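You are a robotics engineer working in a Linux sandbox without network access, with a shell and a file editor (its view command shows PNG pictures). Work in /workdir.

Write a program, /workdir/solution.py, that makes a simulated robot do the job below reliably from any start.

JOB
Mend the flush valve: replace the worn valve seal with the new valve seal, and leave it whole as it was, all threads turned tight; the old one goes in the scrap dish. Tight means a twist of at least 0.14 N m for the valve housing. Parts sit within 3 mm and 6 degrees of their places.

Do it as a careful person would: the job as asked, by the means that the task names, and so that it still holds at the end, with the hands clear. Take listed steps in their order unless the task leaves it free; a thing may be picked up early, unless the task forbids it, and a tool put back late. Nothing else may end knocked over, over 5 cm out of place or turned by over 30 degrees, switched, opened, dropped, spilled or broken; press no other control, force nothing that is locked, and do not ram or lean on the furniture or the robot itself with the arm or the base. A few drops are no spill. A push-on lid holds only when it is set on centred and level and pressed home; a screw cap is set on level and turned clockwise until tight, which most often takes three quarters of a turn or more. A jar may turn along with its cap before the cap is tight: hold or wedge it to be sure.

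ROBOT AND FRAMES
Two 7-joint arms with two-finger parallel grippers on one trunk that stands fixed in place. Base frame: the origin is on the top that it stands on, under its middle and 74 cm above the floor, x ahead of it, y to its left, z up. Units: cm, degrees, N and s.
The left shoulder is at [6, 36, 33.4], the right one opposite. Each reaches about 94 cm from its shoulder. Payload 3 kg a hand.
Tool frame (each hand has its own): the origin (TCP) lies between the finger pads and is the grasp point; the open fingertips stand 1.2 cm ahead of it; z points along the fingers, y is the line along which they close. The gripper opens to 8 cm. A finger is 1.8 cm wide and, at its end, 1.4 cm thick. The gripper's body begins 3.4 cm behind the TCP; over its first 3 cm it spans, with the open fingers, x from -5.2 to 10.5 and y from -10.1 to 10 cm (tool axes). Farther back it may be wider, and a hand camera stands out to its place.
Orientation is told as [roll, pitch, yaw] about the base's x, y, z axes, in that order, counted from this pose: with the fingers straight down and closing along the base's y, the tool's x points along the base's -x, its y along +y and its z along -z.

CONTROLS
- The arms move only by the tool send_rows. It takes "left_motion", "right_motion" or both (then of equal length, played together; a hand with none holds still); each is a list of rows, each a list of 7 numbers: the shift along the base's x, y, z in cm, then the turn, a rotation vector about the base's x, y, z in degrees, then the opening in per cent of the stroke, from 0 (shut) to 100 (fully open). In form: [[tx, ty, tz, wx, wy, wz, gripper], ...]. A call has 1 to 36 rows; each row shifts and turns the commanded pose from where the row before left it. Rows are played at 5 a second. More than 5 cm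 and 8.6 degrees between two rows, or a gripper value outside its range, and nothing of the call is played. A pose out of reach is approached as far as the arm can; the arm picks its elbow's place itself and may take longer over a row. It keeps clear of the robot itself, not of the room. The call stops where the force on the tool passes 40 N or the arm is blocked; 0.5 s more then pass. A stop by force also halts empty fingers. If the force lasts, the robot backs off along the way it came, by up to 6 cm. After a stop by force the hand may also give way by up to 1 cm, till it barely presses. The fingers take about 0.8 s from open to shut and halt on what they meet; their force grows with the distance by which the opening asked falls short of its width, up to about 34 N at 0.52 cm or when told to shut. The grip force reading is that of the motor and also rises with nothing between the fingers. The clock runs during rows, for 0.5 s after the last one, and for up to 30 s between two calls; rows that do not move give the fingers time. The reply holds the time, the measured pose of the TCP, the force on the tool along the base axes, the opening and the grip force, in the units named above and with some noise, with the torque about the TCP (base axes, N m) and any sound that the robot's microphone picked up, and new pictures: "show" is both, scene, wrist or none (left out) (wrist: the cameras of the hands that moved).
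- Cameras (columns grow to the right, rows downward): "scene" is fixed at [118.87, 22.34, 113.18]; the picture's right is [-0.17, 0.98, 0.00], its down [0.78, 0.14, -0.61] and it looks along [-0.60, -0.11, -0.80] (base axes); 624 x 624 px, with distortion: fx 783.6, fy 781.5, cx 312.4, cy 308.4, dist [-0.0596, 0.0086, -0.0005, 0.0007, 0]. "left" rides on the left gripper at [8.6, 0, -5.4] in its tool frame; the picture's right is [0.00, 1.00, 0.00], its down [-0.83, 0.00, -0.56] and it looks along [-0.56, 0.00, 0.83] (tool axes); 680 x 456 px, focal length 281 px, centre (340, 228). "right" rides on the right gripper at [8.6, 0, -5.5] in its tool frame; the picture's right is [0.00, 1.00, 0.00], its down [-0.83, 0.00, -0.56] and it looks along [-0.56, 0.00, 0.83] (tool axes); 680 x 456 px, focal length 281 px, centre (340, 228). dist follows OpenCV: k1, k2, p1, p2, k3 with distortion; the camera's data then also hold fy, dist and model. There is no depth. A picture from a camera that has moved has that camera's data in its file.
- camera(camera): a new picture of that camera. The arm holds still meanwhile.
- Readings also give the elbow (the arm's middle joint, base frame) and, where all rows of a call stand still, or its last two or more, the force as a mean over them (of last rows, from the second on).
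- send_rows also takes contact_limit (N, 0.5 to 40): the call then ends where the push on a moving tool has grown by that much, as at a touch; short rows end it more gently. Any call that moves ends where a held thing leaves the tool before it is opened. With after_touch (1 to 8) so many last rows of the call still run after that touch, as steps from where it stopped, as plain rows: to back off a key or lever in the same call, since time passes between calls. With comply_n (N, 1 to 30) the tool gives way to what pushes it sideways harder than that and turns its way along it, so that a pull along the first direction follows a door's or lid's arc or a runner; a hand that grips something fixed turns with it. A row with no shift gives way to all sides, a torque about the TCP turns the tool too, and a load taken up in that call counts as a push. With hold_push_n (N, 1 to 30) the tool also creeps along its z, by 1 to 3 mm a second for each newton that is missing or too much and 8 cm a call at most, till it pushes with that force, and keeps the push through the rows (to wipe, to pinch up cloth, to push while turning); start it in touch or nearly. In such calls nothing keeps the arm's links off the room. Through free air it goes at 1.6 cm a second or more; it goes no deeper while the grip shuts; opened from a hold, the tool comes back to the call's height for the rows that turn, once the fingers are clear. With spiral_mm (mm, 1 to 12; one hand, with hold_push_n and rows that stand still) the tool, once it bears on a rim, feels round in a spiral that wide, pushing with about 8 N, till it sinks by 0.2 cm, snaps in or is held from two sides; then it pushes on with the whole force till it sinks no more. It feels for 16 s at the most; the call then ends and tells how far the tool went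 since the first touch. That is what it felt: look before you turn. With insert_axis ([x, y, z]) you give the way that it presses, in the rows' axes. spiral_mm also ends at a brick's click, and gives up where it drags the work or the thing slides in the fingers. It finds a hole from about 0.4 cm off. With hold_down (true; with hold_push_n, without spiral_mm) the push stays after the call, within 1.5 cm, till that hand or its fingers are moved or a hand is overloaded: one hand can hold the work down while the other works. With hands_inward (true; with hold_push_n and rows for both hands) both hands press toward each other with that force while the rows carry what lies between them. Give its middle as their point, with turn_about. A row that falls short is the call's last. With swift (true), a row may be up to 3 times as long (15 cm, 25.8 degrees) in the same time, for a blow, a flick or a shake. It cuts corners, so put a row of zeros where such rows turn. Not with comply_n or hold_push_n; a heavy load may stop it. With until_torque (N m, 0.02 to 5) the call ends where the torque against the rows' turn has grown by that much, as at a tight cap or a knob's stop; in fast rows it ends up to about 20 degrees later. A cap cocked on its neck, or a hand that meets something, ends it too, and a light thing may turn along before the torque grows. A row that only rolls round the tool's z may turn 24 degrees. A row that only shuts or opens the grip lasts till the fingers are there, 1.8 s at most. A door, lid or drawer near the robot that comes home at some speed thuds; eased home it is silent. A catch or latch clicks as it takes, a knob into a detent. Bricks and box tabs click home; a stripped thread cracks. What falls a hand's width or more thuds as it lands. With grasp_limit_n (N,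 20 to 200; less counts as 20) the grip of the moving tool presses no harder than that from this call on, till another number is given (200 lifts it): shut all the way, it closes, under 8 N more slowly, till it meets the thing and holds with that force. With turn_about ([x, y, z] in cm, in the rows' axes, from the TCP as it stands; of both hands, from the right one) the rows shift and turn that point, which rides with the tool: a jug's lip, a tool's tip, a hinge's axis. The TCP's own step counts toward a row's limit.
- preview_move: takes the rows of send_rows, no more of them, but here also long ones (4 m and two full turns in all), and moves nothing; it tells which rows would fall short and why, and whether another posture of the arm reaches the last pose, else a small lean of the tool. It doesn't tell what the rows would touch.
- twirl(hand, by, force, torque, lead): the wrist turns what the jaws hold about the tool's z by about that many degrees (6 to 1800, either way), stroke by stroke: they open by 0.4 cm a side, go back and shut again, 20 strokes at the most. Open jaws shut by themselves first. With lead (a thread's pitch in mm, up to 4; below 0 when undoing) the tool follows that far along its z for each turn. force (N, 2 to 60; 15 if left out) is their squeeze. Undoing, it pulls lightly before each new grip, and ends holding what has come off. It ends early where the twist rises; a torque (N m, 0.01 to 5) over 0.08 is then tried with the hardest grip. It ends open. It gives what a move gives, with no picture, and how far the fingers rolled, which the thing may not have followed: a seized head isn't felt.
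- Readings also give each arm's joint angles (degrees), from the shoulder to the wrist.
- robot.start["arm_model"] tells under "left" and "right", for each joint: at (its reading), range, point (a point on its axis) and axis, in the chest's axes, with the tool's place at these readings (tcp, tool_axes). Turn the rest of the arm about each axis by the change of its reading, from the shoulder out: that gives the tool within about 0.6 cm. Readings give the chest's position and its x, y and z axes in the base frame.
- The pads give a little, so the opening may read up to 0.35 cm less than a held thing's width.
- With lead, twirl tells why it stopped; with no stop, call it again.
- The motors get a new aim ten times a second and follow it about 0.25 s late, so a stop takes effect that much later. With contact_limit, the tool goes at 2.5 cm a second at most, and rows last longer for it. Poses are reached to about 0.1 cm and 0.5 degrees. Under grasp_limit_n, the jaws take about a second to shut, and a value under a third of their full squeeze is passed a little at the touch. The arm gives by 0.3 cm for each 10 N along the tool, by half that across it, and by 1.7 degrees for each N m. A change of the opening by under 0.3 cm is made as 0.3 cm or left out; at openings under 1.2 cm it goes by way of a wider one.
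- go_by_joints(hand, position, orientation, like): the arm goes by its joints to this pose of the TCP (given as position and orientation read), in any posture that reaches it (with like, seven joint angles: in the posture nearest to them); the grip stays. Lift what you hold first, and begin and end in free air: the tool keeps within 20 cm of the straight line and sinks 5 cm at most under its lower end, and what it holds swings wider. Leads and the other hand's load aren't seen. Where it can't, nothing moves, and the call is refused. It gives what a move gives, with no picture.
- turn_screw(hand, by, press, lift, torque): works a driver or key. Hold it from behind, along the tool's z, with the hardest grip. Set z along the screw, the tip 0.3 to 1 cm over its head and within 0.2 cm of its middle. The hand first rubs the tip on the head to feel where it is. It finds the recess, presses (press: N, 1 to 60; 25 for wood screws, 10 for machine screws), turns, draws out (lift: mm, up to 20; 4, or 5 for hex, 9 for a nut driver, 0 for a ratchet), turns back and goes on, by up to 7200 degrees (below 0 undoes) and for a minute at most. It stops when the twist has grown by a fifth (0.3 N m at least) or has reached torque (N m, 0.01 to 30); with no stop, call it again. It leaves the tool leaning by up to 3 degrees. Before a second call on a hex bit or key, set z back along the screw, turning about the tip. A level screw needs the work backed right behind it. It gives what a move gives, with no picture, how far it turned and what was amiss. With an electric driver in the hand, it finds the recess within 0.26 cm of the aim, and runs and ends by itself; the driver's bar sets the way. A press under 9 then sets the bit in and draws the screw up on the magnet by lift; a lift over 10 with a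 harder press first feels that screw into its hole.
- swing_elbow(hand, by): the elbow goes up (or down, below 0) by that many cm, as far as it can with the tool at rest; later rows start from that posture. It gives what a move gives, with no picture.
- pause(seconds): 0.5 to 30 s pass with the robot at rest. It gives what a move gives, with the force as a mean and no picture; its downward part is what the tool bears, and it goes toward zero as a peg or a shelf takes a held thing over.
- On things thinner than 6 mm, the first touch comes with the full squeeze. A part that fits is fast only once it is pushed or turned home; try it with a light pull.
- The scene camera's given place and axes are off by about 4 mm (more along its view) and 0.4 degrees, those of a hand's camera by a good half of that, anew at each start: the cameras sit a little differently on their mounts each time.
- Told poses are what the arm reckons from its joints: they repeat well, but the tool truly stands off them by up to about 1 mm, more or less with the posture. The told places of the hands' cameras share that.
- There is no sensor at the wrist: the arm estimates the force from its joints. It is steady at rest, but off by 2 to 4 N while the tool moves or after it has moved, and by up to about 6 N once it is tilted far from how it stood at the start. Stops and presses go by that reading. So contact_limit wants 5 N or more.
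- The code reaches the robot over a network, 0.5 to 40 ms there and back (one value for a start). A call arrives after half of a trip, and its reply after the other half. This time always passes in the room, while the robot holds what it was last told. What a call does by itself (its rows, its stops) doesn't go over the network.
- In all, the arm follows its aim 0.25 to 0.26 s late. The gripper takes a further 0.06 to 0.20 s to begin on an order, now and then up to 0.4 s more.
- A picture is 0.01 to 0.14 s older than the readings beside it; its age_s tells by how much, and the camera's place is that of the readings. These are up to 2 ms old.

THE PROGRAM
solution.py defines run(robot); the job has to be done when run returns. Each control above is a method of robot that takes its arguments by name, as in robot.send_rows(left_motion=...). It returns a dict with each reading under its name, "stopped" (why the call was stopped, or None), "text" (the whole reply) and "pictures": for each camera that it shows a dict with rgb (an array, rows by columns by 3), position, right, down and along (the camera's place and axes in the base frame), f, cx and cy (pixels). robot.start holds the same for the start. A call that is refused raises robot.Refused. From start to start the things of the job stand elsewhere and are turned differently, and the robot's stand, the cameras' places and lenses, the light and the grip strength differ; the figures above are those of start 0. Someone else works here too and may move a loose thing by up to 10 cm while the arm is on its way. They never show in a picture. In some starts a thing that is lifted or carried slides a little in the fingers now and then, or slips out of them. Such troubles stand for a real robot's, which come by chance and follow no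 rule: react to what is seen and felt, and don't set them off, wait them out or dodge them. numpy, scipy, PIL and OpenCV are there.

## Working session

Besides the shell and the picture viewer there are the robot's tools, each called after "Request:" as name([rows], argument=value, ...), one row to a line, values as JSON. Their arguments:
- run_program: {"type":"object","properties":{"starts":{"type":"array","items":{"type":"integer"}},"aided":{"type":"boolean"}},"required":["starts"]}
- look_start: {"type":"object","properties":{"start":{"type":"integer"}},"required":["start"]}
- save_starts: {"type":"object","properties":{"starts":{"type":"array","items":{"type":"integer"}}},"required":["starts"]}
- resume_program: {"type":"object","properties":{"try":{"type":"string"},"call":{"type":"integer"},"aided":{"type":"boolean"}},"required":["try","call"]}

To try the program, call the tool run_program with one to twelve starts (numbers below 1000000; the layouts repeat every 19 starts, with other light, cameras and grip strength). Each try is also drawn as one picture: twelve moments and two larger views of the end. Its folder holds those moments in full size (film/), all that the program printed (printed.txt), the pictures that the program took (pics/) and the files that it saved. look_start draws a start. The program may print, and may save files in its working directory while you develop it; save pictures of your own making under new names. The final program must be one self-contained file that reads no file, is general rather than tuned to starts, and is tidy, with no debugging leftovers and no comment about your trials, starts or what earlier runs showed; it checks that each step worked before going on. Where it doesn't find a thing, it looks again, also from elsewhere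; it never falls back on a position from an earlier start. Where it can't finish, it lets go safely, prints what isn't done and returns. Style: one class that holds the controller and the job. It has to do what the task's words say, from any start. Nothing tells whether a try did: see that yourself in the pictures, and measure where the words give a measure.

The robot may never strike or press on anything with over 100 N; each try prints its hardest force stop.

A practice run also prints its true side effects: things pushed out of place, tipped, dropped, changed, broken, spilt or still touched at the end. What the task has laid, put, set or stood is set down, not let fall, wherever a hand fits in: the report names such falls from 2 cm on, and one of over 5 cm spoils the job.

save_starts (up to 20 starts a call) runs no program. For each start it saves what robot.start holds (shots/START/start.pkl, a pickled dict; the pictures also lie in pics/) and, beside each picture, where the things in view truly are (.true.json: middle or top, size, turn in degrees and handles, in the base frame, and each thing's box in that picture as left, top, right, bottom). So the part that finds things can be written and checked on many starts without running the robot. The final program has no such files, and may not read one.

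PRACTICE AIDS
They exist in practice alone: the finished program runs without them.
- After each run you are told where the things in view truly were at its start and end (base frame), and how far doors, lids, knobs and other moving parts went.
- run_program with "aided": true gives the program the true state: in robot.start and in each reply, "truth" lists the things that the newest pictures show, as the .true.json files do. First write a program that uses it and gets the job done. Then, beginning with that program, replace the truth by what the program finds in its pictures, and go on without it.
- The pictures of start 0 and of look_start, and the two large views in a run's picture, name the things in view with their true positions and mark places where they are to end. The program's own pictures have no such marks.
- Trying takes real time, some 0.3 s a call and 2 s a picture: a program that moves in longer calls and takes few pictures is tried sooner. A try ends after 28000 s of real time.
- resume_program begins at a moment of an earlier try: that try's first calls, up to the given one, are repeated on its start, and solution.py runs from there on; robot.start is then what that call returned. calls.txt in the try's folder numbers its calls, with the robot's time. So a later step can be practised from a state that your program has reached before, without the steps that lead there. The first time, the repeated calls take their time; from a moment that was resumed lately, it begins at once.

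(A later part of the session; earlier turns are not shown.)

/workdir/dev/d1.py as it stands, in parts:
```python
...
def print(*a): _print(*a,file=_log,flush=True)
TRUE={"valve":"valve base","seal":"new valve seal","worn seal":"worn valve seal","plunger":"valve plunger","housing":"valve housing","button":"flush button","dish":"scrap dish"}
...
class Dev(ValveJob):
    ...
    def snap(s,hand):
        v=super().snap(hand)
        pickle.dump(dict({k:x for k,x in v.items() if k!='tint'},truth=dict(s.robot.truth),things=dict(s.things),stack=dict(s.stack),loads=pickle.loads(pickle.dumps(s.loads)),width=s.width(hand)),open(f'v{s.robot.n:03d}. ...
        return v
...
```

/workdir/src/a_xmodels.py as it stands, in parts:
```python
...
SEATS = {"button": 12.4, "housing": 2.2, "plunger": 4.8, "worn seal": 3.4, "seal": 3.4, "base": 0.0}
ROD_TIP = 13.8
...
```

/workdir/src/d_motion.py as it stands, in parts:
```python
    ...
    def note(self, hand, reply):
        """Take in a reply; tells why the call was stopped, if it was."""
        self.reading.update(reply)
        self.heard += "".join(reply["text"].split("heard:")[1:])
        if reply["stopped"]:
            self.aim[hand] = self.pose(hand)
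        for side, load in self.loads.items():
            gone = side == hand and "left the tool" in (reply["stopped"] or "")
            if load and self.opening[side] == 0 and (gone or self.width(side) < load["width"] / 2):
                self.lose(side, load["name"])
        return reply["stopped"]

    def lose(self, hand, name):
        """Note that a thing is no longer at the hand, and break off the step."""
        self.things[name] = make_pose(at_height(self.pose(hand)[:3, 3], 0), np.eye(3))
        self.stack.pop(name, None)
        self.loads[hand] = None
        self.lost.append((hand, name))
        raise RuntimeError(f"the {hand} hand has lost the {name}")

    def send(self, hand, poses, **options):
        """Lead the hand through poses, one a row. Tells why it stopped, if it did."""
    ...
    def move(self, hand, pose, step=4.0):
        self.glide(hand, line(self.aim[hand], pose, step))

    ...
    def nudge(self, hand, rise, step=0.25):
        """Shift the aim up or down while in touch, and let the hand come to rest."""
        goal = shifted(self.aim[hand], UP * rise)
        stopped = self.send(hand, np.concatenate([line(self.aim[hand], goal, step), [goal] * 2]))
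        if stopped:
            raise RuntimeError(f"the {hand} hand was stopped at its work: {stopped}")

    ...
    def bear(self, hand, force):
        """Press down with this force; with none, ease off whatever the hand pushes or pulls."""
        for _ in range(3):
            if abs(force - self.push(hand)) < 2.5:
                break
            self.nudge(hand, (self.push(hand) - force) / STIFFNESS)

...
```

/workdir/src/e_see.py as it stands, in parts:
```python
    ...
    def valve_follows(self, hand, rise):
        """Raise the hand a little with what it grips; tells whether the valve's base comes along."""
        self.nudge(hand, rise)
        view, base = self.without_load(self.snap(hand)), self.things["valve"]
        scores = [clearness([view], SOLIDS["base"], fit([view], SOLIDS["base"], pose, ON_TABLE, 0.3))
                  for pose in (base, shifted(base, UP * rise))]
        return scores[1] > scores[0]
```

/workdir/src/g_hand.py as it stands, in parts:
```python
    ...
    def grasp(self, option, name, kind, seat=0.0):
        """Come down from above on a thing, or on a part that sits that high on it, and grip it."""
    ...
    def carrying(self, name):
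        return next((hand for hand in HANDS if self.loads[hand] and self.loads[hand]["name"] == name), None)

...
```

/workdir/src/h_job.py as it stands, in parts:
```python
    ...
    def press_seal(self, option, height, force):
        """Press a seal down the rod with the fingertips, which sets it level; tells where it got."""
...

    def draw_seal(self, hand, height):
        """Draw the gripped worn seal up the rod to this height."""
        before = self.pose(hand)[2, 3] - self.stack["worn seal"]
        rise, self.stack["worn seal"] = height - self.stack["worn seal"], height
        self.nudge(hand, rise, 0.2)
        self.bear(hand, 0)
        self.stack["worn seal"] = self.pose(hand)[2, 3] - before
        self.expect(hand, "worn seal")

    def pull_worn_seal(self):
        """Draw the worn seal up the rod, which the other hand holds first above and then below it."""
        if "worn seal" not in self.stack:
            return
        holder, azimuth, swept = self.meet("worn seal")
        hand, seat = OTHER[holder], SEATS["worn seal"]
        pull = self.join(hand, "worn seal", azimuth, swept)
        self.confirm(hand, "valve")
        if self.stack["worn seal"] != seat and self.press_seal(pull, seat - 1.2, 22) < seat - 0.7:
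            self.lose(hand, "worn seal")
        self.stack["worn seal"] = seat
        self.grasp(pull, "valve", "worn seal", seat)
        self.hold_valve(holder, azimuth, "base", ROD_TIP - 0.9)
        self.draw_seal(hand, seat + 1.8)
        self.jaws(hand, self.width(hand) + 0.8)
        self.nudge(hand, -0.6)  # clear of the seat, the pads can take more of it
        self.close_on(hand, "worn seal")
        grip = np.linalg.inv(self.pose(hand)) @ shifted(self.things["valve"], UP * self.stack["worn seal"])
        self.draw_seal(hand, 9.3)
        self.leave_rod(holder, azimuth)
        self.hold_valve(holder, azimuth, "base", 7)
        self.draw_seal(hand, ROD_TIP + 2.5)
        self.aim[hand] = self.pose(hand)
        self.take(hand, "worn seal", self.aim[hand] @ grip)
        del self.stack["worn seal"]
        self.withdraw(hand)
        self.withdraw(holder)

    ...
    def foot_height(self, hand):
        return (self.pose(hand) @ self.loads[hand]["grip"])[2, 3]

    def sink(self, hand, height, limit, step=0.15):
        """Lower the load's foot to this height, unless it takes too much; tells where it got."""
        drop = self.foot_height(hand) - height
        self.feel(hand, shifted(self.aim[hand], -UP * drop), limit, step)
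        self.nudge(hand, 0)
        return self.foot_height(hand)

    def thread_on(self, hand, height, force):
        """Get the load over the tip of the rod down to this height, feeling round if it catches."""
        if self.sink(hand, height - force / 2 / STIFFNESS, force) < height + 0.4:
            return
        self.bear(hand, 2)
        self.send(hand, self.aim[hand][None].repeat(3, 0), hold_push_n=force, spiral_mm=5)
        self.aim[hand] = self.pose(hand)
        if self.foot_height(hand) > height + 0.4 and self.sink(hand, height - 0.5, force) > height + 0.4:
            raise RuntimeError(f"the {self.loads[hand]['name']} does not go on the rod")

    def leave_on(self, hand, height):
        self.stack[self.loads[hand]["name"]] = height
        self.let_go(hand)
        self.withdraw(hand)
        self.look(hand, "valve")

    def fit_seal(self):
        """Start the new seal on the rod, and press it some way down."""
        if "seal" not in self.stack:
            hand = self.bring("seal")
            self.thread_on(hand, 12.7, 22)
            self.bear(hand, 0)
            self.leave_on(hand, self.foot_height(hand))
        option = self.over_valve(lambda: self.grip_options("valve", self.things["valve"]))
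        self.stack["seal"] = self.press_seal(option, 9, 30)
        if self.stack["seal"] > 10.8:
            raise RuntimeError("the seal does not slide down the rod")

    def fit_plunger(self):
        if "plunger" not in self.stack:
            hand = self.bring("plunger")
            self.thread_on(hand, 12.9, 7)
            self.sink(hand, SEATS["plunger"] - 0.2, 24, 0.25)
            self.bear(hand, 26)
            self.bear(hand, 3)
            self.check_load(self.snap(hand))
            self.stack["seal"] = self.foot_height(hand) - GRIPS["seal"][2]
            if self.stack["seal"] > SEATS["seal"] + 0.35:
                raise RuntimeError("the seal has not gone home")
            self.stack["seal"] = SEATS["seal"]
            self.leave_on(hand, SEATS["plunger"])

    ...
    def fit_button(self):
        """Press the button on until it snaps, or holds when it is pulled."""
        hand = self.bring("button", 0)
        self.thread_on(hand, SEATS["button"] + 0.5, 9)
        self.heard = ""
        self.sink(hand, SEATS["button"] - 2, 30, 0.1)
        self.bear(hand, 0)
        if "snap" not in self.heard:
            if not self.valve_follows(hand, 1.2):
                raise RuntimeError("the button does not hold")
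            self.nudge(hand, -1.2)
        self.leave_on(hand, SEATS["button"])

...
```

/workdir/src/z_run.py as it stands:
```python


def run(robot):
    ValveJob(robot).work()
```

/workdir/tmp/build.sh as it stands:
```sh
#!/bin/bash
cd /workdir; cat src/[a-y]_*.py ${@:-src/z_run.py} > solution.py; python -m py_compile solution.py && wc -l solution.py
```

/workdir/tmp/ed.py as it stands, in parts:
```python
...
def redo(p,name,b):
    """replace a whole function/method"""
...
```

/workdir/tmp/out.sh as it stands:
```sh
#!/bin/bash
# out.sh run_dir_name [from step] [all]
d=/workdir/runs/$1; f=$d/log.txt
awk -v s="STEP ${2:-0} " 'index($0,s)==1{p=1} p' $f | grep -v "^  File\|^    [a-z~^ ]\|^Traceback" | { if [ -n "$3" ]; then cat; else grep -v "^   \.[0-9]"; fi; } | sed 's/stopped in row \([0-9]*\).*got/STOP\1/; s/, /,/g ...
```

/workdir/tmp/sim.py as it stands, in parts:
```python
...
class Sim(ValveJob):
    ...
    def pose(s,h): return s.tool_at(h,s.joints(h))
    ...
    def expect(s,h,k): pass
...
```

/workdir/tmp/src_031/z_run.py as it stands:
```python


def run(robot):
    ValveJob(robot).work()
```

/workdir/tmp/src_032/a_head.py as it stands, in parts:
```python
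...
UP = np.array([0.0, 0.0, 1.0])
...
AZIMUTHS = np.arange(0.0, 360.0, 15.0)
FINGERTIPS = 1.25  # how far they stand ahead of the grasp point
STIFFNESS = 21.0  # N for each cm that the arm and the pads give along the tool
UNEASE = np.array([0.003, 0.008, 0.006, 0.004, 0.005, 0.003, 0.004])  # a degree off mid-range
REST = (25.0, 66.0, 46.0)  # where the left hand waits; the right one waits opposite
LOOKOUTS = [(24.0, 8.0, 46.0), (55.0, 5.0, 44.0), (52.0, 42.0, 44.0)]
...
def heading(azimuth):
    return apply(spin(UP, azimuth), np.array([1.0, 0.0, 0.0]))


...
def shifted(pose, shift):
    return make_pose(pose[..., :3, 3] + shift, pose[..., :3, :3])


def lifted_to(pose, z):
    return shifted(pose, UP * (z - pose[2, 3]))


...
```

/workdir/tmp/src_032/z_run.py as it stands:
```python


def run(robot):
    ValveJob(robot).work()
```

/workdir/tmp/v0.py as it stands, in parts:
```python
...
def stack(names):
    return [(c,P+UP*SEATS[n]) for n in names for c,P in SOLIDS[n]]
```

```bash
cd /workdir && for s in 21 22 27 28 31; do echo "== $s"; for k in 7 10; do W=170 tmp/out.sh 033_start$s $k all | awk -v e="STEP $((k+1)) " 'index($0,e)==1{exit} /check#/{n++} n>=1' | tail -22 | grep -v "spot\|learn" | tail -17| head -14; echo; done; done
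```

```text
== 21
 .303 583s l 7 p[31.84,-31.58,21.56] o[0.5,0.0,-127.0] f[-0.5,-0.5,1.7] tz0.06 w1.72 
 .304 584s l 3 p[31.84,-31.57,20.77] o[0.0,0.0,-127.0] f[0.8,-1.3,1.0] tz0.08 w1.72 
 .305 585s l 2 p[31.84,-31.58,20.3] o[0.0,0.0,-127.0] f[-0.1,-1.8,0.5] tz0.07 w1.72 
 .306 587s l 10 {'contact_limit': 7} p[31.77,-31.63,19.65] o[0.0,0.0,-127.0] f[2.8,-0.3,2.7] tz0.11 w1.72 STOP7
 .307 588s l 3 p[31.77,-31.63,19.65] o[0.0,0.0,-127.0] f[2.7,-0.1,3.1] tz0.12 w1.72 
 .308 596s l 3 {'hold_push_n': 7,'spiral_mm': 5} p[31.76,-31.7,15.93] o[0.2,0.3,-126.9] f[0.1,-0.2,0.7] tz-0.01 w1.72 the left tool went since the first touch: [-0.06,-0.
 .309 601s l 21 {'contact_limit': 24} p[31.72,-31.78,11.12] o[0.4,0.2,-127.0] f[0.7,-0.9,8.2] tz-0.11 w1.72 
 .310 602s l 3 p[31.72,-31.77,11.11] o[0.4,0.2,-127.0] f[0.8,-1.1,8.2] tz-0.13 w1.72 
 .311 604s l 6 p[31.8,-31.82,10.91] o[0.4,0.1,-127.0] f[0.1,5.3,20.8] tz-0.08 w1.72 
 .312 605s l 4 p[31.81,-31.86,10.9] o[0.5,0.0,-126.9] f[0.8,3.5,23.1] tz-0.06 w1.72 
 .313 606s l 3 p[31.81,-31.89,10.83] o[0.5,0.0,-126.9] f[0.2,5.3,25.7] tz-0.05 w1.72 
 .314 608s l 7 p[31.77,-31.85,10.82] o[0.5,0.1,-126.9] f[2.6,-1.3,8.0] tz-0.07 w1.72 
 .315 609s l 3 p[31.75,-31.82,10.83] o[0.4,0.1,-127.0] f[1.4,-0.7,4.6] tz-0.06 w1.72 
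 check#316 plunger [ 31.75 -31.75 4.78] up [-0. -0.] err [ 0.05 0.15 -0.02] yaw 68 -113.0 tilt 0

 check#454 button [ 31.82 -31.99 17.98] up [-0. -0.] err [ 0.02 0.21 -0.02] yaw 109 -71.0 tilt 0
 .455 819s l 7 p[31.87,-31.96,16.9] o[0.2,0.0,-101.2] f[1.1,-0.7,1.1] tz-0.03 w4.06 
 .456 820s l 3 p[31.98,-31.92,16.13] o[0.0,-0.5,-101.2] f[0.1,-1.2,3.0] tz-0.08 w4.06 
 .457 821s l 2 p[31.96,-32.01,15.75] o[0.2,0.0,-101.2] f[0.3,-0.8,0.8] tz-0.06 w4.06 
 .458 823s l 11 {'contact_limit': 9} p[31.96,-32.01,15.14] o[0.2,0.0,-101.2] f[0.7,0.5,1.0] tz-0.04 w4.06 STOP9
 .459 824s l 3 p[31.97,-32.02,15.14] o[0.2,0.0,-101.2] f[0.6,0.2,0.8] tz-0.04 w4.06 
 .460 828s l 3 {'hold_push_n': 9,'spiral_mm': 5} p[31.99,-31.84,14.02] o[0.5,-0.7,-101.2] f[0.5,-0.1,1.5] tz-0.02 w4.06 the left tool went since the first touch: [0.01,0.
 .461 832s l 22 {'contact_limit': 30} p[32.02,-31.89,13.89] o[0.6,-1.3,-101.3] f[1.8,-0.8,-0.2] tz0.02 w4.06 heard: snap STOP18
 .462 834s l 3 p[32.02,-31.91,13.9] o[0.4,-0.9,-101.2] f[1.0,0.6,0.4] tz0.06 w4.06 
 .463 835s l 2 p[31.99,-31.87,13.88] o[0.4,-0.9,-101.2] f[-0.7,-0.5,-0.6] tz0.05 w5.74 
 .464 836s l 5 p[31.97,-31.87,18.97] o[0.4,-0.9,-101.2] f[0.3,-0.4,-0.3] tz-0.01 w5.74 

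== 22
 check#291 plunger [42.96 8.12 17.93] up [ 0. -0.] err [-0.04 0.02 -0.07] yaw 125 125.0 tilt 0
 .292 531s r 7 p[43.06,8.04,21.6] o[-0.5,0.1,110.4] f[1.4,-0.4,0.6] tz0.09 w1.72 
 .293 532s r 3 p[42.95,8.13,20.86] o[-0.4,0.1,110.4] f[1.7,-0.2,0.5] tz0.27 w1.72 
 .294 533s r 2 p[42.99,8.11,20.4] o[-0.5,0.1,110.4] f[1.8,0.3,0.4] tz0.09 w1.72 
 .295 536s r 10 {'contact_limit': 7} p[43.02,8.11,18.93] o[-0.4,0.1,110.4] f[1.4,-0.8,0.6] tz0.18 w1.72 
 .296 537s r 3 p[43.02,8.11,18.94] o[-0.5,0.1,110.4] f[1.4,-0.9,0.6] tz0.19 w1.72 
 .297 544s r 33 {'contact_limit': 24} p[43.09,8.17,11.03] o[-0.7,0.0,110.4] f[1.8,-0.1,8.0] tz0.21 w1.72 
 .298 545s r 3 p[43.09,8.17,11.03] o[-0.7,0.0,110.4] f[1.7,-0.1,8.1] tz0.21 w1.72 
 .299 547s r 6 p[43.17,8.22,10.93] o[-0.7,-0.1,110.4] f[-0.2,-2.5,24.6] tz0.28 w1.72 
 .300 549s r 7 p[43.12,8.18,10.94] o[-0.6,-0.1,110.4] f[2.6,0.6,4.1] tz0.25 w1.72 
 check#301 plunger [43.16 8.16 4.78] up [-0. -0.] err [-0.04 0.06 -0.02] yaw 126 125.0 tilt 0
 .302 550s r 3 p[42.98,8.14,10.93] o[-0.5,0.1,110.4] f[2.1,0.7,0.9] tz0.16 w1.72 
 .303 551s r 2 p[42.98,8.15,10.92] o[-0.5,0.1,110.4] f[1.7,0.8,0.6] tz0.17 w3.31 
 .304 553s r 7 p[43.01,8.09,19.08] o[-0.5,0.1,110.4] f[0.5,0.5,0.7] tz0.01 w3.31 

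 check#428 button [43.13 8.09 17.89] up [-0. 0.] err [ 0.13 -0.01 -0.01] yaw 96 95.0 tilt 0
 .429 732s r 6 p[43.08,8.08,16.94] o[-0.2,0.0,140.4] f[0.4,1.6,0.6] tz0.29 w4.09 
 .430 733s r 3 p[43.07,8.17,16.17] o[-0.2,0.0,140.4] f[0.7,1.1,0.3] tz0.0 w4.09 
 .431 734s r 2 p[43.05,8.09,15.68] o[-0.2,0.0,140.4] f[1.3,1.2,0.5] tz-0.02 w4.09 
 .432 736s r 11 {'contact_limit': 9} p[43.08,8.09,15.04] o[-0.2,0.0,140.4] f[0.3,0.6,1.2] tz0.19 w4.08 STOP8
 .433 737s r 3 p[43.08,8.09,15.04] o[-0.2,0.0,140.4] f[0.2,0.4,1.4] tz0.18 w4.08 
 .434 740s r 3 {'hold_push_n': 9,'spiral_mm': 5} p[43.03,8.2,14.04] o[-0.4,-0.4,140.4] f[0.4,-0.4,2.4] tz0.11 w4.08 the right tool went since the first touch: [-0.07,0.08
 .435 744s r 22 {'contact_limit': 30} p[43.11,8.25,13.83] o[-0.4,-0.3,140.4] f[0.2,0.2,1.9] tz0.21 w4.07 heard: snap STOP15
 .436 745s r 3 p[42.99,8.19,13.83] o[-0.4,-0.3,140.4] f[0.4,-0.2,1.1] tz0.15 w4.07 
 .437 746s r 2 p[42.99,8.19,13.83] o[-0.4,-0.3,140.4] f[-0.1,0.1,0.8] tz0.05 w5.68 
 .438 748s r 5 p[43.04,8.15,18.95] o[-0.4,-0.3,140.4] f[0.6,-0.4,0.3] tz-0.03 w5.68 

== 27
 check#392 plunger [53.66 9.7 18.08] up [ 0. -0.] err [-0.14 0. 0.08] yaw 63 64.0 tilt 0
 .393 741s r 7 p[53.92,9.78,21.43] o[0.2,0.2,47.8] f[-0.3,0.5,-0.4] tz0.13 w1.73 
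 .394 742s r 3 p[53.85,9.74,20.8] o[-0.3,0.0,47.8] f[-1.4,0.9,0.1] tz0.04 w1.73 
 .395 744s r 3 p[53.86,9.73,20.34] o[0.2,0.2,47.8] f[-0.5,-0.1,-1.0] tz0.2 w1.73 
 .396 746s r 11 {'contact_limit': 7} p[53.8,9.74,18.72] o[0.2,0.2,47.8] f[-0.9,0.2,0.0] tz0.23 w1.73 
 .397 748s r 3 p[53.8,9.75,18.75] o[0.2,0.2,47.8] f[-0.9,0.1,0.0] tz0.23 w1.73 
 .398 755s r 33 {'contact_limit': 24} p[53.92,9.89,11.51] o[0.1,-0.2,47.8] f[-1.6,0.6,11.0] tz0.21 w1.73 
 .399 756s r 3 p[53.92,9.89,11.5] o[0.1,-0.2,47.8] f[-1.2,0.6,11.0] tz0.21 w1.73 
 .400 757s r 5 p[53.92,9.87,10.9] o[0.1,-0.3,47.8] f[-1.7,-1.5,15.0] tz0.08 w1.73 
 .401 759s r 4 p[53.93,9.89,10.88] o[0.1,-0.4,47.9] f[-4.6,-4.3,23.5] tz0.1 w1.73 
 .402 761s r 7 p[53.89,9.85,10.87] o[0.1,-0.1,47.9] f[-1.6,0.2,4.7] tz0.1 w1.73 
 .403 762s r 3 p[53.88,9.82,10.87] o[0.2,0.0,47.8] f[-1.4,1.4,3.3] tz0.16 w1.73 
 check#404 plunger [53.89 9.79 4.8 ] up [-0. -0.] err [-0.11 -0.01 0. ] yaw 63 63.0 tilt 0
 .405 763s r 3 p[53.84,9.71,11.01] o[0.2,0.2,47.8] f[-1.7,0.9,-0.8] tz0.11 w1.73 

 check#536 button [53.96 9.88 17.99] up [ 0. -0.] err [ 0.06 0.08 -0.01] yaw 74 73.0 tilt 0
 .537 960s r 7 p[53.84,9.77,16.84] o[-0.3,0.0,133.8] f[-1.1,-1.6,0.7] tz0.03 w4.08 
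 .538 961s r 3 p[53.73,9.78,16.17] o[-0.2,0.0,133.8] f[0.0,-0.6,1.0] tz0.05 w4.08 
 .539 963s r 3 p[53.89,9.83,15.62] o[-0.5,0.5,133.8] f[0.7,-0.9,-0.6] tz0.04 w4.08 
 .540 965s r 10 {'contact_limit': 9} p[53.9,9.83,15.06] o[-0.5,0.5,133.8] f[-0.1,-0.4,1.1] tz0.08 w4.08 STOP8
 .541 966s r 3 p[53.89,9.83,15.06] o[-0.5,0.5,133.8] f[-0.1,-0.4,0.4] tz0.07 w4.08 
 .542 969s r 3 {'hold_push_n': 9,'spiral_mm': 5} p[53.95,9.78,14.01] o[-0.7,-0.1,133.8] f[-2.3,0.2,1.2] tz-0.01 w4.08 the right tool went since the first touch: [0.02,-0.
 .543 973s r 22 {'contact_limit': 30} p[54.0,9.78,13.9] o[-0.6,-0.1,133.8] f[0.5,-0.9,1.0] tz-0.04 w4.08 heard: snap STOP18
 .544 974s r 3 p[54.0,9.78,13.9] o[-0.6,-0.1,133.8] f[0.5,-0.9,-0.3] tz-0.03 w4.08 
 .545 976s r 2 p[54.0,9.78,13.89] o[-0.6,-0.1,133.8] f[-0.1,-1.5,-1.0] tz0.02 w5.68 
 .546 977s r 5 p[53.97,9.75,18.99] o[-0.6,-0.1,133.8] f[-2.2,-0.2,-1.2] tz-0.04 w5.68 

== 28
 check#374 plunger [48.06 4.58 18.06] up [-0. 0.] err [-0.04 -0.02 -0.04] yaw 60 60.0 tilt 0
 .375 690s r 7 p[48.1,4.7,21.48] o[0.0,0.0,104.9] f[0.3,-0.1,-2.4] tz0.11 w1.7 
 .376 691s r 3 p[48.12,4.73,20.84] o[0.0,-0.1,104.9] f[0.8,-0.3,-1.9] tz0.03 w1.7 
 .377 692s r 3 p[48.12,4.73,20.31] o[0.0,-0.1,104.9] f[1.4,-0.5,-0.6] tz0.13 w1.7 
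 .378 694s r 10 {'contact_limit': 7} p[48.12,4.72,18.95] o[0.0,-0.1,104.9] f[1.1,-1.0,-1.5] tz0.1 w1.7 
 .379 696s r 3 p[48.11,4.72,18.96] o[0.0,-0.1,104.9] f[1.1,-1.0,-1.3] tz0.1 w1.7 
 .380 703s r 33 {'contact_limit': 24} p[48.23,4.82,11.34] o[-0.1,-0.4,104.9] f[-2.5,0.6,11.7] tz0.03 w1.7 
 .381 704s r 3 p[48.23,4.82,11.33] o[-0.1,-0.4,104.8] f[-2.0,0.9,11.4] tz0.02 w1.7 
 .382 705s r 5 p[48.23,4.82,10.84] o[-0.2,-0.4,104.9] f[-0.9,-2.3,12.7] tz0.03 w1.68 
 .383 707s r 5 p[48.22,4.87,10.59] o[-0.3,-0.4,104.7] f[-4.5,-4.4,21.6] tz-0.04 w1.7 
 .384 708s r 3 p[48.25,4.88,10.5] o[-0.3,-0.4,104.8] f[-3.8,-4.8,23.8] tz0.03 w1.7 
 .385 710s r 7 p[48.2,4.83,10.51] o[-0.3,-0.5,104.9] f[1.5,0.6,3.6] tz0.08 w1.7 
 check#386 plunger [48.12 4.83 4.78] up [-0. -0.01] err [-0.08 0.03 -0.02] yaw 60 62.0 tilt 0
 .387 711s r 3 p[48.17,4.75,10.51] o[-0.1,-0.4,104.9] f[0.7,0.6,0.3] tz0.07 w1.7 

 check#515 button [48.09 4.69 17.99] up [0. 0.01] err [-0.01 -0.01 -0.01] yaw -45 -45.0 tilt 0
 .516 901s r 7 p[48.11,4.73,16.85] o[0.0,-0.4,104.4] f[0.1,0.3,-0.8] tz0.02 w4.06 
 .517 902s r 3 p[47.97,4.75,16.14] o[-0.5,-0.4,104.4] f[-0.1,1.3,-1.2] tz0.05 w4.06 
 .518 903s r 2 p[48.05,4.66,15.66] o[0.0,0.2,104.4] f[-0.5,1.2,-2.8] tz-0.08 w4.06 
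 .519 905s r 11 {'contact_limit': 9} p[48.01,4.73,14.13] o[0.0,0.1,104.4] f[-0.9,0.0,-3.0] tz0.14 w4.06 
 .520 906s r 3 p[48.01,4.72,14.13] o[0.0,0.2,104.4] f[-1.0,-0.1,-2.9] tz0.14 w4.03 
 .521 910s r 23 {'contact_limit': 30} p[48.08,4.77,13.87] o[-0.2,-0.1,104.5] f[0.2,0.6,-1.3] tz0.04 w4.06 heard: snap STOP16
 .522 911s r 3 p[48.07,4.75,13.87] o[-0.2,-0.1,104.5] f[0.0,0.5,-2.0] tz0.04 w4.06 
 .523 913s r 2 p[48.1,4.65,13.87] o[-0.2,-0.1,104.5] f[-0.8,0.2,-2.9] tz0.06 w5.76 
 .524 914s r 5 p[48.03,4.72,18.96] o[-0.2,-0.1,104.5] f[-2.1,-0.5,-2.6] tz0.04 w5.76 

== 31
 check#315 plunger [42.31 -0.14 17.88] up [0. 0.] err [ 0.01 -0.04 -0.12] yaw 44 46.0 tilt 0
 .316 540s l 6 p[42.32,0.04,21.63] o[0.2,-0.4,-46.5] f[0.3,-1.6,1.6] tz0.02 w1.72 
 .317 541s l 3 p[42.24,0.04,20.9] o[0.4,0.3,-46.5] f[0.2,-1.0,1.4] tz0.11 w1.72 
 .318 542s l 2 p[42.33,0.05,20.43] o[0.2,-0.4,-46.5] f[-0.1,-1.3,1.7] tz0.15 w1.72 
 .319 544s l 10 {'contact_limit': 7} p[42.36,0.06,18.93] o[0.2,-0.4,-46.5] f[0.5,-0.8,2.0] tz0.21 w1.72 
 .320 545s l 3 p[42.36,0.06,18.94] o[0.2,-0.4,-46.5] f[0.5,-0.8,2.1] tz0.21 w1.72 
 .321 552s l 33 {'contact_limit': 24} p[42.46,-0.08,11.25] o[0.3,-0.8,-46.6] f[1.1,-1.3,15.8] tz0.23 w1.72 
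 .322 553s l 3 p[42.46,-0.08,11.24] o[0.3,-0.8,-46.6] f[1.0,-1.1,15.9] tz0.23 w1.72 
 .323 555s l 5 p[42.47,-0.04,10.89] o[0.2,-0.8,-46.6] f[-0.9,2.1,22.6] tz0.35 w1.72 
 .324 556s l 3 p[42.49,-0.05,10.8] o[0.2,-0.8,-46.6] f[-3.7,3.3,27.4] tz0.24 w1.72 
 .325 558s l 7 p[42.32,0.07,10.98] o[0.2,-0.4,-46.5] f[0.7,-0.1,1.6] tz-0.04 w1.72 
 .326 559s l 3 p[42.3,0.06,10.89] o[0.2,-0.4,-46.5] f[0.4,0.4,2.3] tz0.07 w1.72 
 check#327 plunger [42.29 0.03 4.83] up [-0. 0.] err [-0.01 0.03 -0.07] yaw 44 46.0 tilt 1
 .328 560s l 2 p[42.3,0.06,10.88] o[0.2,-0.4,-46.5] f[0.4,0.3,2.6] tz0.09 w3.32 

 check#454 button [42.27 0.04 18.02] up [-0. -0.01] err [-0.13 0.04 0.02] yaw -15 -15.0 tilt 0
 .455 749s l 7 p[42.26,-0.05,16.8] o[-0.4,0.2,-15.7] f[1.5,-1.0,3.1] tz0.19 w4.01 
 .456 750s l 3 p[42.25,-0.03,16.16] o[-0.4,0.2,-15.7] f[1.9,-1.2,2.5] tz0.27 w4.01 
 .457 751s l 3 p[42.25,-0.02,15.61] o[0.0,-0.3,-15.7] f[2.2,-0.6,3.3] tz0.22 w4.01 
 .458 753s l 11 {'contact_limit': 9} p[42.23,-0.05,15.06] o[0.0,-0.3,-15.7] f[1.5,-1.1,2.6] tz0.16 w4.05 STOP6
 .459 754s l 3 p[42.24,-0.05,15.06] o[0.0,-0.3,-15.7] f[1.7,-1.2,2.5] tz0.16 w4.05 
 .460 755s l 3 p[42.24,-0.05,15.06] o[0.0,-0.3,-15.7] f[1.1,-0.5,5.4] tz0.16 w4.05 
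 .461 758s l 3 {'hold_push_n': 9,'spiral_mm': 5} p[42.2,-0.12,14.02] o[-0.1,-0.6,-15.7] f[1.9,-0.3,4.3] tz0.13 w4.05 the left tool went since the first touch: [-0.04,-0.0
 .462 761s l 22 {'contact_limit': 30} p[42.3,-0.18,13.89] o[-0.1,-0.9,-15.8] f[1.8,-0.7,3.5] tz-0.05 w4.05 heard: snap STOP13
 .463 762s l 3 p[42.24,-0.17,13.9] o[-0.2,-0.5,-15.8] f[0.7,0.1,2.4] tz-0.15 w4.05 
 .464 764s l 2 p[42.23,-0.16,13.87] o[-0.2,-0.5,-15.8] f[1.7,-0.1,2.0] tz-0.08 w5.75 
 .465 765s l 5 p[42.19,-0.12,18.98] o[-0.2,-0.6,-15.8] f[1.0,-1.0,0.3] tz0.06 w5.75 
```

```bash
cd /workdir && for s in 24 37; do echo "== $s"; W=200 tmp/out.sh 033_start$s 4 all | awk '/^STEP 5/{exit} /w4\.|w3\.[5-9]/{p=1} p' | head -48; done; echo == 21;  W=200 tmp/out.sh 033_start21 4 all | awk '/^STEP 5/{exit} /w4\.|w3\.[5-9]/{p=1} p' | head -48
```

```text
== 24
 .218 384s l 2 p[64.7,-7.18,4.91] o[0.0,45.1,54.9] f[1.9,-4.1,0.2] tz0.04 w4.26 
 .219 385s r 2 p[61.38,-18.93,22.01] o[-137.7,89.9,117.3] f[0.5,3.7,0.7] tz-0.31 w2.77 
 .220 386s r 6 p[61.45,-18.96,12.92] o[-145.4,89.9,109.6] f[0.8,3.4,1.3] tz-0.31 w2.77 
 .221 388s r 5 p[63.3,-12.11,12.84] o[-142.6,89.9,112.5] f[1.0,3.4,1.0] tz-0.27 w2.77 
 .222 391s r 12 {'contact_limit': 8} p[64.46,-7.79,13.0] o[37.6,89.7,-67.5] f[1.8,2.4,1.2] tz-0.18 w2.77 
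 .223 392s r 2 p[64.36,-7.66,13.0] o[44.8,89.8,-60.1] f[0.5,4.0,2.2] tz-0.09 w0.73 
 .224 395s l 12 p[64.56,-7.1,5.82] o[0.6,44.8,55.3] f[6.6,-3.1,-19.3] tz-0.12 w4.26 
 .225 397s l 6 p[64.68,-7.25,5.54] o[0.1,44.8,54.9] f[2.5,-2.9,-10.2] tz-0.05 w4.26 
 .226 398s l 4 p[64.7,-7.22,5.28] o[0.0,44.8,54.8] f[1.2,-4.2,-4.1] tz0.08 w4.26 
 .227 399s l 3 p[64.73,-7.22,5.23] o[-0.1,44.8,54.8] f[2.5,-5.1,1.4] tz0.07 w4.26 
 .228 400s l 2 p[64.75,-7.23,5.09] o[-0.1,44.9,54.8] f[1.6,-3.2,-0.9] tz0.01 w5.06 
 .229 402s l 5 p[64.69,-7.22,4.53] o[-0.1,44.9,54.8] f[2.7,-2.9,0.5] tz0.09 w5.08 
 .230 404s l 2 p[64.73,-7.2,4.54] o[-0.2,44.8,54.8] f[3.8,-4.3,0.0] tz0.07 w4.75 
Setback: the left hand has missed the worn seal
 .231 405s r 2 p[64.38,-7.76,13.0] o[9.5,90.0,-95.5] f[1.4,3.4,1.3] tz-0.31 w2.33 
 .232 407s r 9 p[61.3,-19.06,13.02] o[-0.9,89.9,-106.0] f[1.6,4.7,1.5] tz-0.18 w2.33 
 .233 409s r 5 p[61.34,-19.04,18.96] o[3.8,89.9,-101.4] f[1.5,2.7,1.1] tz-0.26 w2.33 
 .234 410s l 2 p[64.73,-7.2,4.51] o[0.1,44.6,55.0] f[1.6,-2.2,-0.4] tz0.14 w8.0 
 .235 413s l 11 p[64.67,-7.25,18.99] o[0.1,44.5,55.0] f[2.1,-2.4,-1.5] tz-0.14 w8.0 
 .236 421s l 36 p[24.97,66.02,46.11] o[0.0,0.4,45.1] f[1.1,-0.9,-0.1] tz0.22 w8.0 
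 .237 422s r 4 p[61.49,-18.98,21.99] o[2.0,89.9,-103.1] f[2.1,3.3,1.4] tz-0.22 w2.33 
 spot#238 valve 2 [64.24 -7.69 0. ] 16.5 err [-0.06 0.11 0. ] yaw -163.0 tilt 0
 .239 430s l 35 p[64.42,-7.54,22.45] o[-0.4,45.0,54.8] f[0.8,-2.5,-1.1] tz0.04 w8.0 
 spot#240 valve 2 [64.31 -7.75 0. ] 16.7 err [0.01 0.05 0. ] yaw -163.0 tilt 0
 .241 432s l 2 p[64.41,-7.56,22.4] o[-0.4,45.0,54.8] f[0.9,-2.1,-0.9] tz0.04 w1.47 
 .242 433s l 4 p[64.38,-7.56,18.34] o[0.2,44.7,55.2] f[2.0,-3.3,-1.3] tz-0.19 w1.47 
 .243 434s l 2 p[64.43,-7.55,17.12] o[-0.1,45.4,54.5] f[1.6,-3.0,-0.7] tz-0.19 w1.47 
 .244 442s l 36 {'contact_limit': 22} p[64.44,-7.63,9.94] o[0.5,45.2,55.4] f[1.6,-2.3,-0.4] tz0.22 w1.47 
 .245 447s l 24 {'contact_limit': 22} p[64.65,-7.65,6.28] o[0.0,45.0,55.4] f[-2.2,-0.6,19.8] tz0.06 w1.47 
 .246 449s l 6 p[64.56,-7.56,6.32] o[0.3,44.8,55.6] f[1.7,-1.1,3.1] tz-0.04 w1.47 
 .247 450s l 3 p[64.47,-7.58,6.31] o[0.6,44.8,55.8] f[1.7,-1.7,-0.8] tz0.03 w1.47 
 .248 452s l 10 p[64.47,-7.57,19.02] o[0.6,44.8,55.8] f[1.5,-2.7,-1.5] tz-0.07 w1.47 
 .249 454s l 2 p[64.48,-7.56,19.02] o[0.6,44.8,55.8] f[1.5,-2.7,-1.5] tz-0.08 w6.19 
 .250 455s l 3 p[64.42,-7.6,16.77] o[-0.1,45.0,54.8] f[2.4,-2.8,-0.4] tz0.1 w6.19 
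 spot#251 valve 2 [64.3 -7.75 0. ] 16.8 err [0. 0.15 0. ] yaw -163.0 tilt 0
 .252 456s l 2 p[64.46,-7.58,15.85] o[-0.1,45.0,54.8] f[1.1,-3.6,-0.7] tz0.09 w6.19 
 .253 462s l 25 {'contact_limit': 8} p[64.47,-7.56,5.51] o[0.0,45.0,55.3] f[1.0,-3.4,-0.6] tz0.16 w6.19 
 .254 463s l 4 {'contact_limit': 7} p[64.41,-7.51,4.83] o[-0.1,45.0,55.3] f[1.4,-3.2,1.1] tz0.08 w6.19 
 .255 465s l 2 p[64.44,-7.55,4.95] o[-0.1,45.0,55.0] f[3.2,-2.9,2.6] tz0.0 w4.24 
 .256 466s r 2 p[61.46,-18.96,22.0] o[4.2,89.9,-100.9] f[3.4,4.0,1.7] tz-0.03 w2.73 
 .257 468s r 6 p[61.16,-19.36,12.91] o[3.0,89.9,-102.1] f[1.1,3.8,1.9] tz-0.13 w2.73 
 .258 469s r 5 p[63.01,-12.39,12.94] o[13.1,90.0,-91.7] f[2.0,3.3,1.0] tz-0.08 w2.73 
 .259 472s r 11 {'contact_limit': 8} p[64.26,-8.08,12.94] o[37.1,90.0,-67.8] f[1.7,2.5,1.6] tz-0.21 w2.73 
 .260 473s r 2 p[64.16,-8.06,12.93] o[113.7,90.0,9.0] f[-0.9,4.6,1.4] tz-0.28 w0.73 
 .261 476s l 12 p[64.28,-7.35,5.73] o[0.6,44.8,55.6] f[7.0,-2.5,-19.4] tz0.02 w4.24 
 .262 478s l 6 p[64.34,-7.53,5.5] o[0.0,45.0,55.1] f[3.9,-2.9,-11.9] tz0.12 w4.24 
 .263 480s l 5 p[64.39,-7.6,5.18] o[-0.3,45.0,54.9] f[2.9,-3.8,-4.7] tz0.05 w4.24 
 .264 481s l 3 p[64.42,-7.61,5.15] o[-0.3,45.0,54.9] f[2.8,-3.8,0.4] tz0.09 w4.24 
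== 37
 .194 335s l 2 p[41.92,0.32,4.87] o[0.0,45.2,99.9] f[0.1,0.3,0.0] tz-0.02 w4.25 
 .195 337s r 2 p[48.09,-10.2,21.95] o[51.2,89.8,-8.6] f[-0.9,1.1,2.6] tz-0.35 w2.77 
 .196 338s r 6 p[47.93,-10.26,12.85] o[-179.7,89.7,120.2] f[-0.3,1.9,3.0] tz0.1 w2.77 
 .197 340s r 5 p[44.42,-4.12,12.91] o[-31.3,90.0,-90.9] f[-0.2,1.0,3.9] tz-0.17 w2.77 
 .198 343s r 11 {'contact_limit': 8} p[42.14,-0.25,12.9] o[-43.4,90.0,-103.5] f[-0.6,0.1,1.5] tz-0.25 w2.77 
 .199 344s r 2 p[42.16,-0.25,12.9] o[-33.7,90.0,-93.9] f[0.0,1.0,1.5] tz-0.17 w0.72 
 .200 347s l 12 p[41.87,0.33,6.71] o[0.0,45.2,100.0] f[0.4,-0.3,-13.7] tz0.02 w4.25 
 .201 348s l 5 p[41.87,0.32,6.37] o[0.0,45.3,99.9] f[-1.1,-2.1,3.4] tz0.25 w4.25 
 .202 350s l 3 p[41.83,0.36,6.37] o[-0.1,45.3,99.9] f[0.3,-2.0,-2.8] tz0.13 w4.25 
 .203 351s l 3 p[41.84,0.36,6.36] o[0.0,45.3,99.9] f[-0.1,-2.8,0.1] tz0.17 w4.25 
 .204 353s l 2 p[41.85,0.43,6.48] o[0.1,45.2,100.0] f[-0.8,-0.3,0.0] tz0.04 w5.04 
 .205 354s l 5 p[41.92,0.31,5.45] o[0.1,45.2,100.0] f[0.1,0.7,0.7] tz0.15 w5.04 
 .206 356s l 2 p[41.89,0.29,5.44] o[0.1,45.2,100.0] f[0.1,0.9,-0.1] tz0.11 w4.32 
 .207 362s l 25 p[41.92,0.23,9.53] o[0.1,45.1,100.0] f[-0.3,0.9,-15.1] tz0.03 w4.32 
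 .208 363s l 5 p[41.9,0.24,9.2] o[0.0,45.2,99.9] f[-0.8,-0.3,2.1] tz0.07 w4.32 
 .209 364s r 2 p[42.17,-0.26,12.97] o[-34.4,89.7,-94.5] f[0.3,2.1,2.5] tz0.07 w1.62 
 .210 366s r 9 p[47.92,-10.29,12.88] o[-39.1,89.7,-99.2] f[-0.9,2.2,1.9] tz-0.26 w1.62 
 .211 368s r 2 p[47.95,-10.39,12.89] o[-39.2,89.7,-99.3] f[0.0,2.6,2.5] tz-0.05 w2.74 
 .212 369s r 4 p[48.03,-10.32,7.05] o[176.1,89.8,116.0] f[-1.2,1.8,1.4] tz-0.21 w2.74 
 .213 370s r 5 p[44.48,-4.15,7.0] o[171.9,89.9,111.9] f[-2.0,1.1,2.7] tz-0.21 w2.74 
 .214 373s r 12 {'contact_limit': 8} p[42.98,-1.72,6.93] o[-145.0,90.0,154.7] f[1.9,0.8,-0.6] tz-0.17 w2.74 STOP10
Setback: the right hand was stopped on its way: STOP10
 .215 375s r 8 p[47.8,-10.29,6.96] o[-176.8,89.9,123.2] f[-0.6,2.6,2.3] tz-0.13 w2.74 
 .216 378s r 10 p[47.84,-10.28,19.07] o[177.9,90.0,117.8] f[-0.5,1.3,1.5] tz-0.22 w2.74 
 .217 379s l 2 p[41.79,0.57,9.14] o[0.1,45.0,100.4] f[-0.8,0.5,-1.0] tz-0.06 w7.99 
 .218 381s l 8 p[41.83,0.54,19.01] o[0.1,44.9,100.4] f[0.2,0.8,-1.0] tz-0.05 w7.99 
 .219 388s l 27 p[24.94,66.0,45.86] o[-0.1,0.1,15.0] f[-0.3,0.9,-0.7] tz-0.19 w7.99 
 .220 389s r 4 p[47.97,-10.37,21.98] o[118.1,90.0,58.5] f[-0.7,2.0,2.2] tz-0.17 w2.74 
 spot#221 valve 2 [41.73 0.57 0. ] 90.8 err [-0.17 0.27 0. ] yaw 91.0 tilt 0
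 .222 395s l 27 p[41.72,0.77,22.59] o[0.3,45.0,100.0] f[0.3,0.7,-0.5] tz0.07 w7.99 
 spot#223 valve 2 [41.81 0.17 0. ] 91.5 err [-0.09 -0.13 0. ] yaw 91.0 tilt 0
 .224 397s l 2 p[41.71,0.77,22.57] o[0.3,45.0,100.0] f[0.4,0.6,-0.5] tz0.07 w1.48 
 .225 398s l 4 p[41.81,0.43,18.35] o[-0.3,44.9,99.6] f[0.1,1.1,-0.2] tz0.1 w1.48 
 .226 399s l 2 p[41.77,0.31,17.16] o[0.1,45.0,100.2] f[-1.1,0.4,-1.2] tz0.06 w1.48 
 .227 407s l 36 {'contact_limit': 22} p[41.87,0.26,10.65] o[-0.4,45.4,99.8] f[0.7,0.2,-0.3] tz-0.11 w1.48 STOP36
 .228 409s l 7 p[41.71,0.33,19.04] o[-0.1,45.1,100.1] f[-1.6,1.0,-1.1] tz0.04 w1.48 
 .229 410s l 2 p[41.72,0.33,19.04] o[-0.1,45.1,100.1] f[-1.5,0.9,-1.1] tz0.04 w6.16 
 .230 412s l 3 p[41.77,0.36,16.78] o[-0.1,45.1,100.0] f[-0.6,-0.2,0.0] tz0.07 w6.16 
 spot#231 valve 2 [41.83 0.15 0. ] 91.4 err [-0.07 -0.15 0. ] yaw 91.0 tilt 0
 .232 413s l 2 p[41.77,0.37,15.8] o[-0.1,45.1,100.0] f[0.1,-0.6,0.8] tz0.2 w6.16 
 .233 418s l 24 {'contact_limit': 8} p[41.9,0.45,5.63] o[-0.3,45.0,100.0] f[-1.1,1.4,6.3] tz0.07 w6.16 
 .234 419s l 4 {'contact_limit': 7} p[41.89,0.39,5.61] o[0.4,45.1,100.0] f[1.0,-0.1,-0.8] tz-0.05 w6.16 STOP3
 .235 421s l 2 p[41.87,0.41,5.61] o[0.4,45.0,100.0] f[0.3,0.2,-0.3] tz-0.08 w0.94 
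Setback: the left hand has missed the worn seal
 .236 422s l 4 p[41.88,0.41,5.6] o[0.3,45.0,99.9] f[-0.8,0.3,8.3] tz-0.07 w0.94 
 .237 424s l 2 p[41.88,0.42,5.6] o[0.4,45.0,100.0] f[0.4,-0.6,-0.4] tz-0.05 w7.99 
 .238 427s l 11 p[41.83,0.37,18.98] o[0.4,44.9,99.9] f[0.4,0.0,-1.2] tz-0.27 w7.99 
 .239 433s l 27 p[24.99,66.05,46.1] o[-0.3,-0.2,15.0] f[1.8,0.3,-0.3] tz-0.21 w7.99 
== 21
 .198 351s l 2 p[31.74,-31.42,4.91] o[0.2,45.2,84.9] f[-0.9,0.2,1.6] tz0.1 w4.29 
 .199 353s r 2 p[34.88,-42.94,21.97] o[-166.6,90.0,118.2] f[0.2,3.5,0.9] tz-0.09 w2.77 
 .200 354s r 6 p[34.76,-43.26,12.87] o[86.3,89.7,11.7] f[-1.1,4.3,2.1] tz-0.24 w2.77 
 .201 356s r 5 p[32.97,-36.38,12.99] o[-16.6,89.8,-91.7] f[0.3,4.5,0.7] tz-0.12 w2.77 
 .202 359s r 12 {'contact_limit': 8} p[31.77,-31.99,12.85] o[-105.8,89.6,179.1] f[-1.8,2.9,0.9] tz-0.34 w2.77 
 .203 360s r 2 p[31.81,-31.99,12.85] o[-95.6,89.8,-170.7] f[0.7,4.2,0.9] tz-0.42 w0.73 
 .204 363s l 12 p[31.74,-31.45,6.47] o[0.2,45.1,84.9] f[-1.1,-0.6,-9.0] tz-0.03 w4.29 
 .205 365s l 4 p[31.73,-31.42,6.32] o[0.2,45.3,84.9] f[-0.5,-1.3,1.4] tz-0.03 w4.29 
 .206 366s l 2 p[31.71,-31.43,6.24] o[0.2,45.3,84.9] f[0.4,1.4,0.8] tz-0.05 w5.12 
 .207 367s l 5 p[31.71,-31.41,5.63] o[0.2,45.3,84.9] f[0.5,0.8,1.2] tz-0.01 w5.12 
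 .208 369s l 2 p[31.69,-31.4,5.63] o[0.2,45.3,84.9] f[-0.4,-2.1,1.5] tz-0.02 w4.42 
 .209 374s l 25 p[31.77,-31.42,10.24] o[0.1,45.3,84.8] f[-3.0,-1.6,-9.3] tz0.12 w4.42 
 .210 376s l 4 p[31.76,-31.43,10.11] o[0.1,45.5,84.8] f[-3.7,-1.4,-0.3] tz0.21 w4.42 
 .211 377s r 2 p[31.74,-32.0,12.87] o[-144.6,90.0,140.2] f[-1.4,3.8,-0.1] tz-0.36 w1.62 
 .212 379s r 9 p[34.81,-43.19,12.84] o[-142.9,90.0,141.9] f[-2.2,4.8,2.7] tz-0.25 w1.62 
 .213 380s r 2 p[34.81,-43.19,12.84] o[-144.7,90.0,140.1] f[-2.2,4.7,2.5] tz-0.25 w2.74 
 .214 382s r 4 p[34.74,-43.17,7.01] o[66.7,89.8,-7.9] f[-0.3,3.4,2.3] tz-0.25 w2.74 
 .215 383s r 5 p[33.0,-36.39,6.94] o[-169.6,89.8,115.3] f[-0.9,5.3,0.4] tz-0.19 w2.74 
 .216 386s r 12 {'contact_limit': 8} p[31.75,-31.98,7.11] o[72.0,89.8,-3.1] f[-0.1,3.6,1.0] tz-0.23 w2.74 
 .217 388s r 2 p[31.8,-31.99,7.14] o[56.6,89.9,-18.5] f[1.1,4.7,1.9] tz-0.38 w0.73 
 .218 395s l 36 p[31.72,-31.31,17.14] o[0.2,45.3,84.9] f[-0.1,0.3,1.5] tz-0.04 w4.39 
 .219 396s l 2 p[31.73,-31.31,17.13] o[0.2,45.3,84.9] f[0.0,0.2,1.6] tz-0.05 w4.39 
 .220 397s l 3 p[31.78,-31.31,19.89] o[0.2,45.3,84.9] f[1.5,0.4,0.1] tz-0.1 w4.39 
 .221 399s r 2 p[31.78,-32.03,7.11] o[127.1,90.0,52.1] f[-0.5,5.9,1.8] tz-0.19 w2.34 
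 .222 401s r 9 p[34.72,-43.21,7.11] o[133.6,90.0,58.5] f[-0.4,4.4,1.7] tz-0.15 w2.34 
 .223 403s r 9 p[34.74,-43.16,19.04] o[122.6,90.0,47.5] f[-0.7,4.6,1.3] tz-0.22 w2.34 
```

```bash
cd /workdir && cp -r src tmp/src_035 && cat > tmp/e1.py <<'E'
import sys; sys.path.insert(0,'tmp'); from ed import *
rep('a_head','''STIFFNESS = 21.0  # N for each cm that the arm and the pads give along the tool
''','''STIFFNESS = 21.0  # N for each cm that the arm and the pads give along the tool
HOLD_STIFFNESS = 33.0  # the same for a level hand that holds the valve down
''')
redo('h_job','draw_seal','''
    def draw_seal(self, hand, height):
        """Draw the gripped worn seal up the rod to this height, allowing for how both arms give."""
        over_foot = self.pose(hand)[2, 3] - self.stack["worn seal"]
        self.stack["worn seal"] = height
        for _ in range(5):
            short = height + over_foot - self.push(hand) / HOLD_STIFFNESS - self.pose(hand)[2, 3]
            if short < 0.2:
                break
            self.nudge(hand, short, 0.2)
        self.bear(hand, 0)
        self.stack["worn seal"] = self.pose(hand)[2, 3] - over_foot
        self.expect(hand, "worn seal")
        if self.stack["worn seal"] < height - 0.6:
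            raise RuntimeError("the worn seal does not come up the rod")
''')
rep('h_job','''        if self.stack["worn seal"] != seat and self.press_seal(pull, seat - 1.2, 22) < seat - 0.7:
            self.lose(hand, "worn seal")
        self.stack["worn seal"] = seat
        self.grasp(pull, "valve", "worn seal", seat)
''','''        if self.stack["worn seal"] != seat:
            reached = self.press_seal(pull, seat - 1.8, 30)
            if reached < seat - 0.7:
                self.lose(hand, "worn seal")
            self.stack["worn seal"] = max(reached, seat)
        self.grasp(pull, "valve", "worn seal", self.stack["worn seal"])
''')
rep('h_job','''        self.nudge(hand, -0.6)  # clear of the seat, the pads can take more of it
''','''        self.aim[hand] = self.pose(hand)
        deeper = lifted_to(self.aim[hand], self.stack["worn seal"] + 0.75)
        self.move(hand, deeper, 0.25)  # clear of the seat, the pads can take more of it
''')
rep('h_job','self.draw_seal(hand, 9.3)','self.draw_seal(hand, 9.2)')
redo('h_job','thread_on','''
    def tap(self, hand, force):
        """Ease off and press the load down again with about this force; tells where its foot got."""
        eased = lifted_to(self.aim[hand], self.pose(hand)[2, 3] + 0.2)
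        self.send(hand, np.array([eased] * 2))
        self.nudge(hand, -0.2 - force / STIFFNESS, 0.2)
        return self.foot_height(hand)

    def seek_hole(self, hand):
        """Touch the tip of the rod here and all round, and go where the load gets lowest."""
        over = shifted(self.aim[hand], UP * (self.pose(hand)[2, 3] - self.aim[hand][2, 3] + 0.7))
        spots = [shifted(over, shift) for shift in (0 * UP, *0.45 * heading(AZIMUTHS[::4]))]
        depths = []
        for spot in spots:
            self.move(hand, spot)
            self.sink(hand, ROD_TIP - 0.8, 6)
            depths.append(self.foot_height(hand))
            self.move(hand, spot)
        self.move(hand, spots[np.argmin(depths)])
        self.sink(hand, ROD_TIP - 0.8, 6)

    def thread_on(self, hand, force):
        """Get the load over the tip of the rod: taps of growing force draw the valve under its hole."""
        self.sink(hand, ROD_TIP - 1.1, 6)
        for share in (0.5, 0.75, 1):
            for push in np.linspace(7, share * force, 6):
                if self.foot_height(hand) < ROD_TIP - 0.9:
                    return
                self.tap(hand, push)
            if self.foot_height(hand) > ROD_TIP - 0.55 and share < 1:
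                self.seek_hole(hand)
        self.bear(hand, 0)
        if not self.valve_follows(hand, 1.2):
            raise RuntimeError(f"the {self.loads[hand]['name']} does not go on the rod")
        self.nudge(hand, -1.2)
''')
rep('h_job','self.thread_on(hand, 12.7, 22)','self.thread_on(hand, 30)')
rep('h_job','self.thread_on(hand, 12.9, 7)','self.thread_on(hand, 16)')
rep('h_job','self.thread_on(hand, SEATS["button"] + 0.5, 9)','self.thread_on(hand, 16)')
E
python tmp/e1.py && cat > dev/x1.py <<'E'
def main(j):
    hand=j.carrying("seal")
    def tr(t):
        j.snap(hand); print('    TRUE',t,'seal',j.tr('seal'),'valve',j.tr('valve'))
    j.move(hand,shifted(j.pose(hand),(-0.07+0.3,-0.08-0.55,0)))
    tr('start')
    j.thread_on(hand,30)
    tr('end')
    j.bear(hand,0); j.leave_on(hand,j.foot_height(hand))
    j.fit_seal()
    tr('end')
E
tmp/build.sh dev/d1.py dev/x1.py
```

```text
1755 solution.py
```

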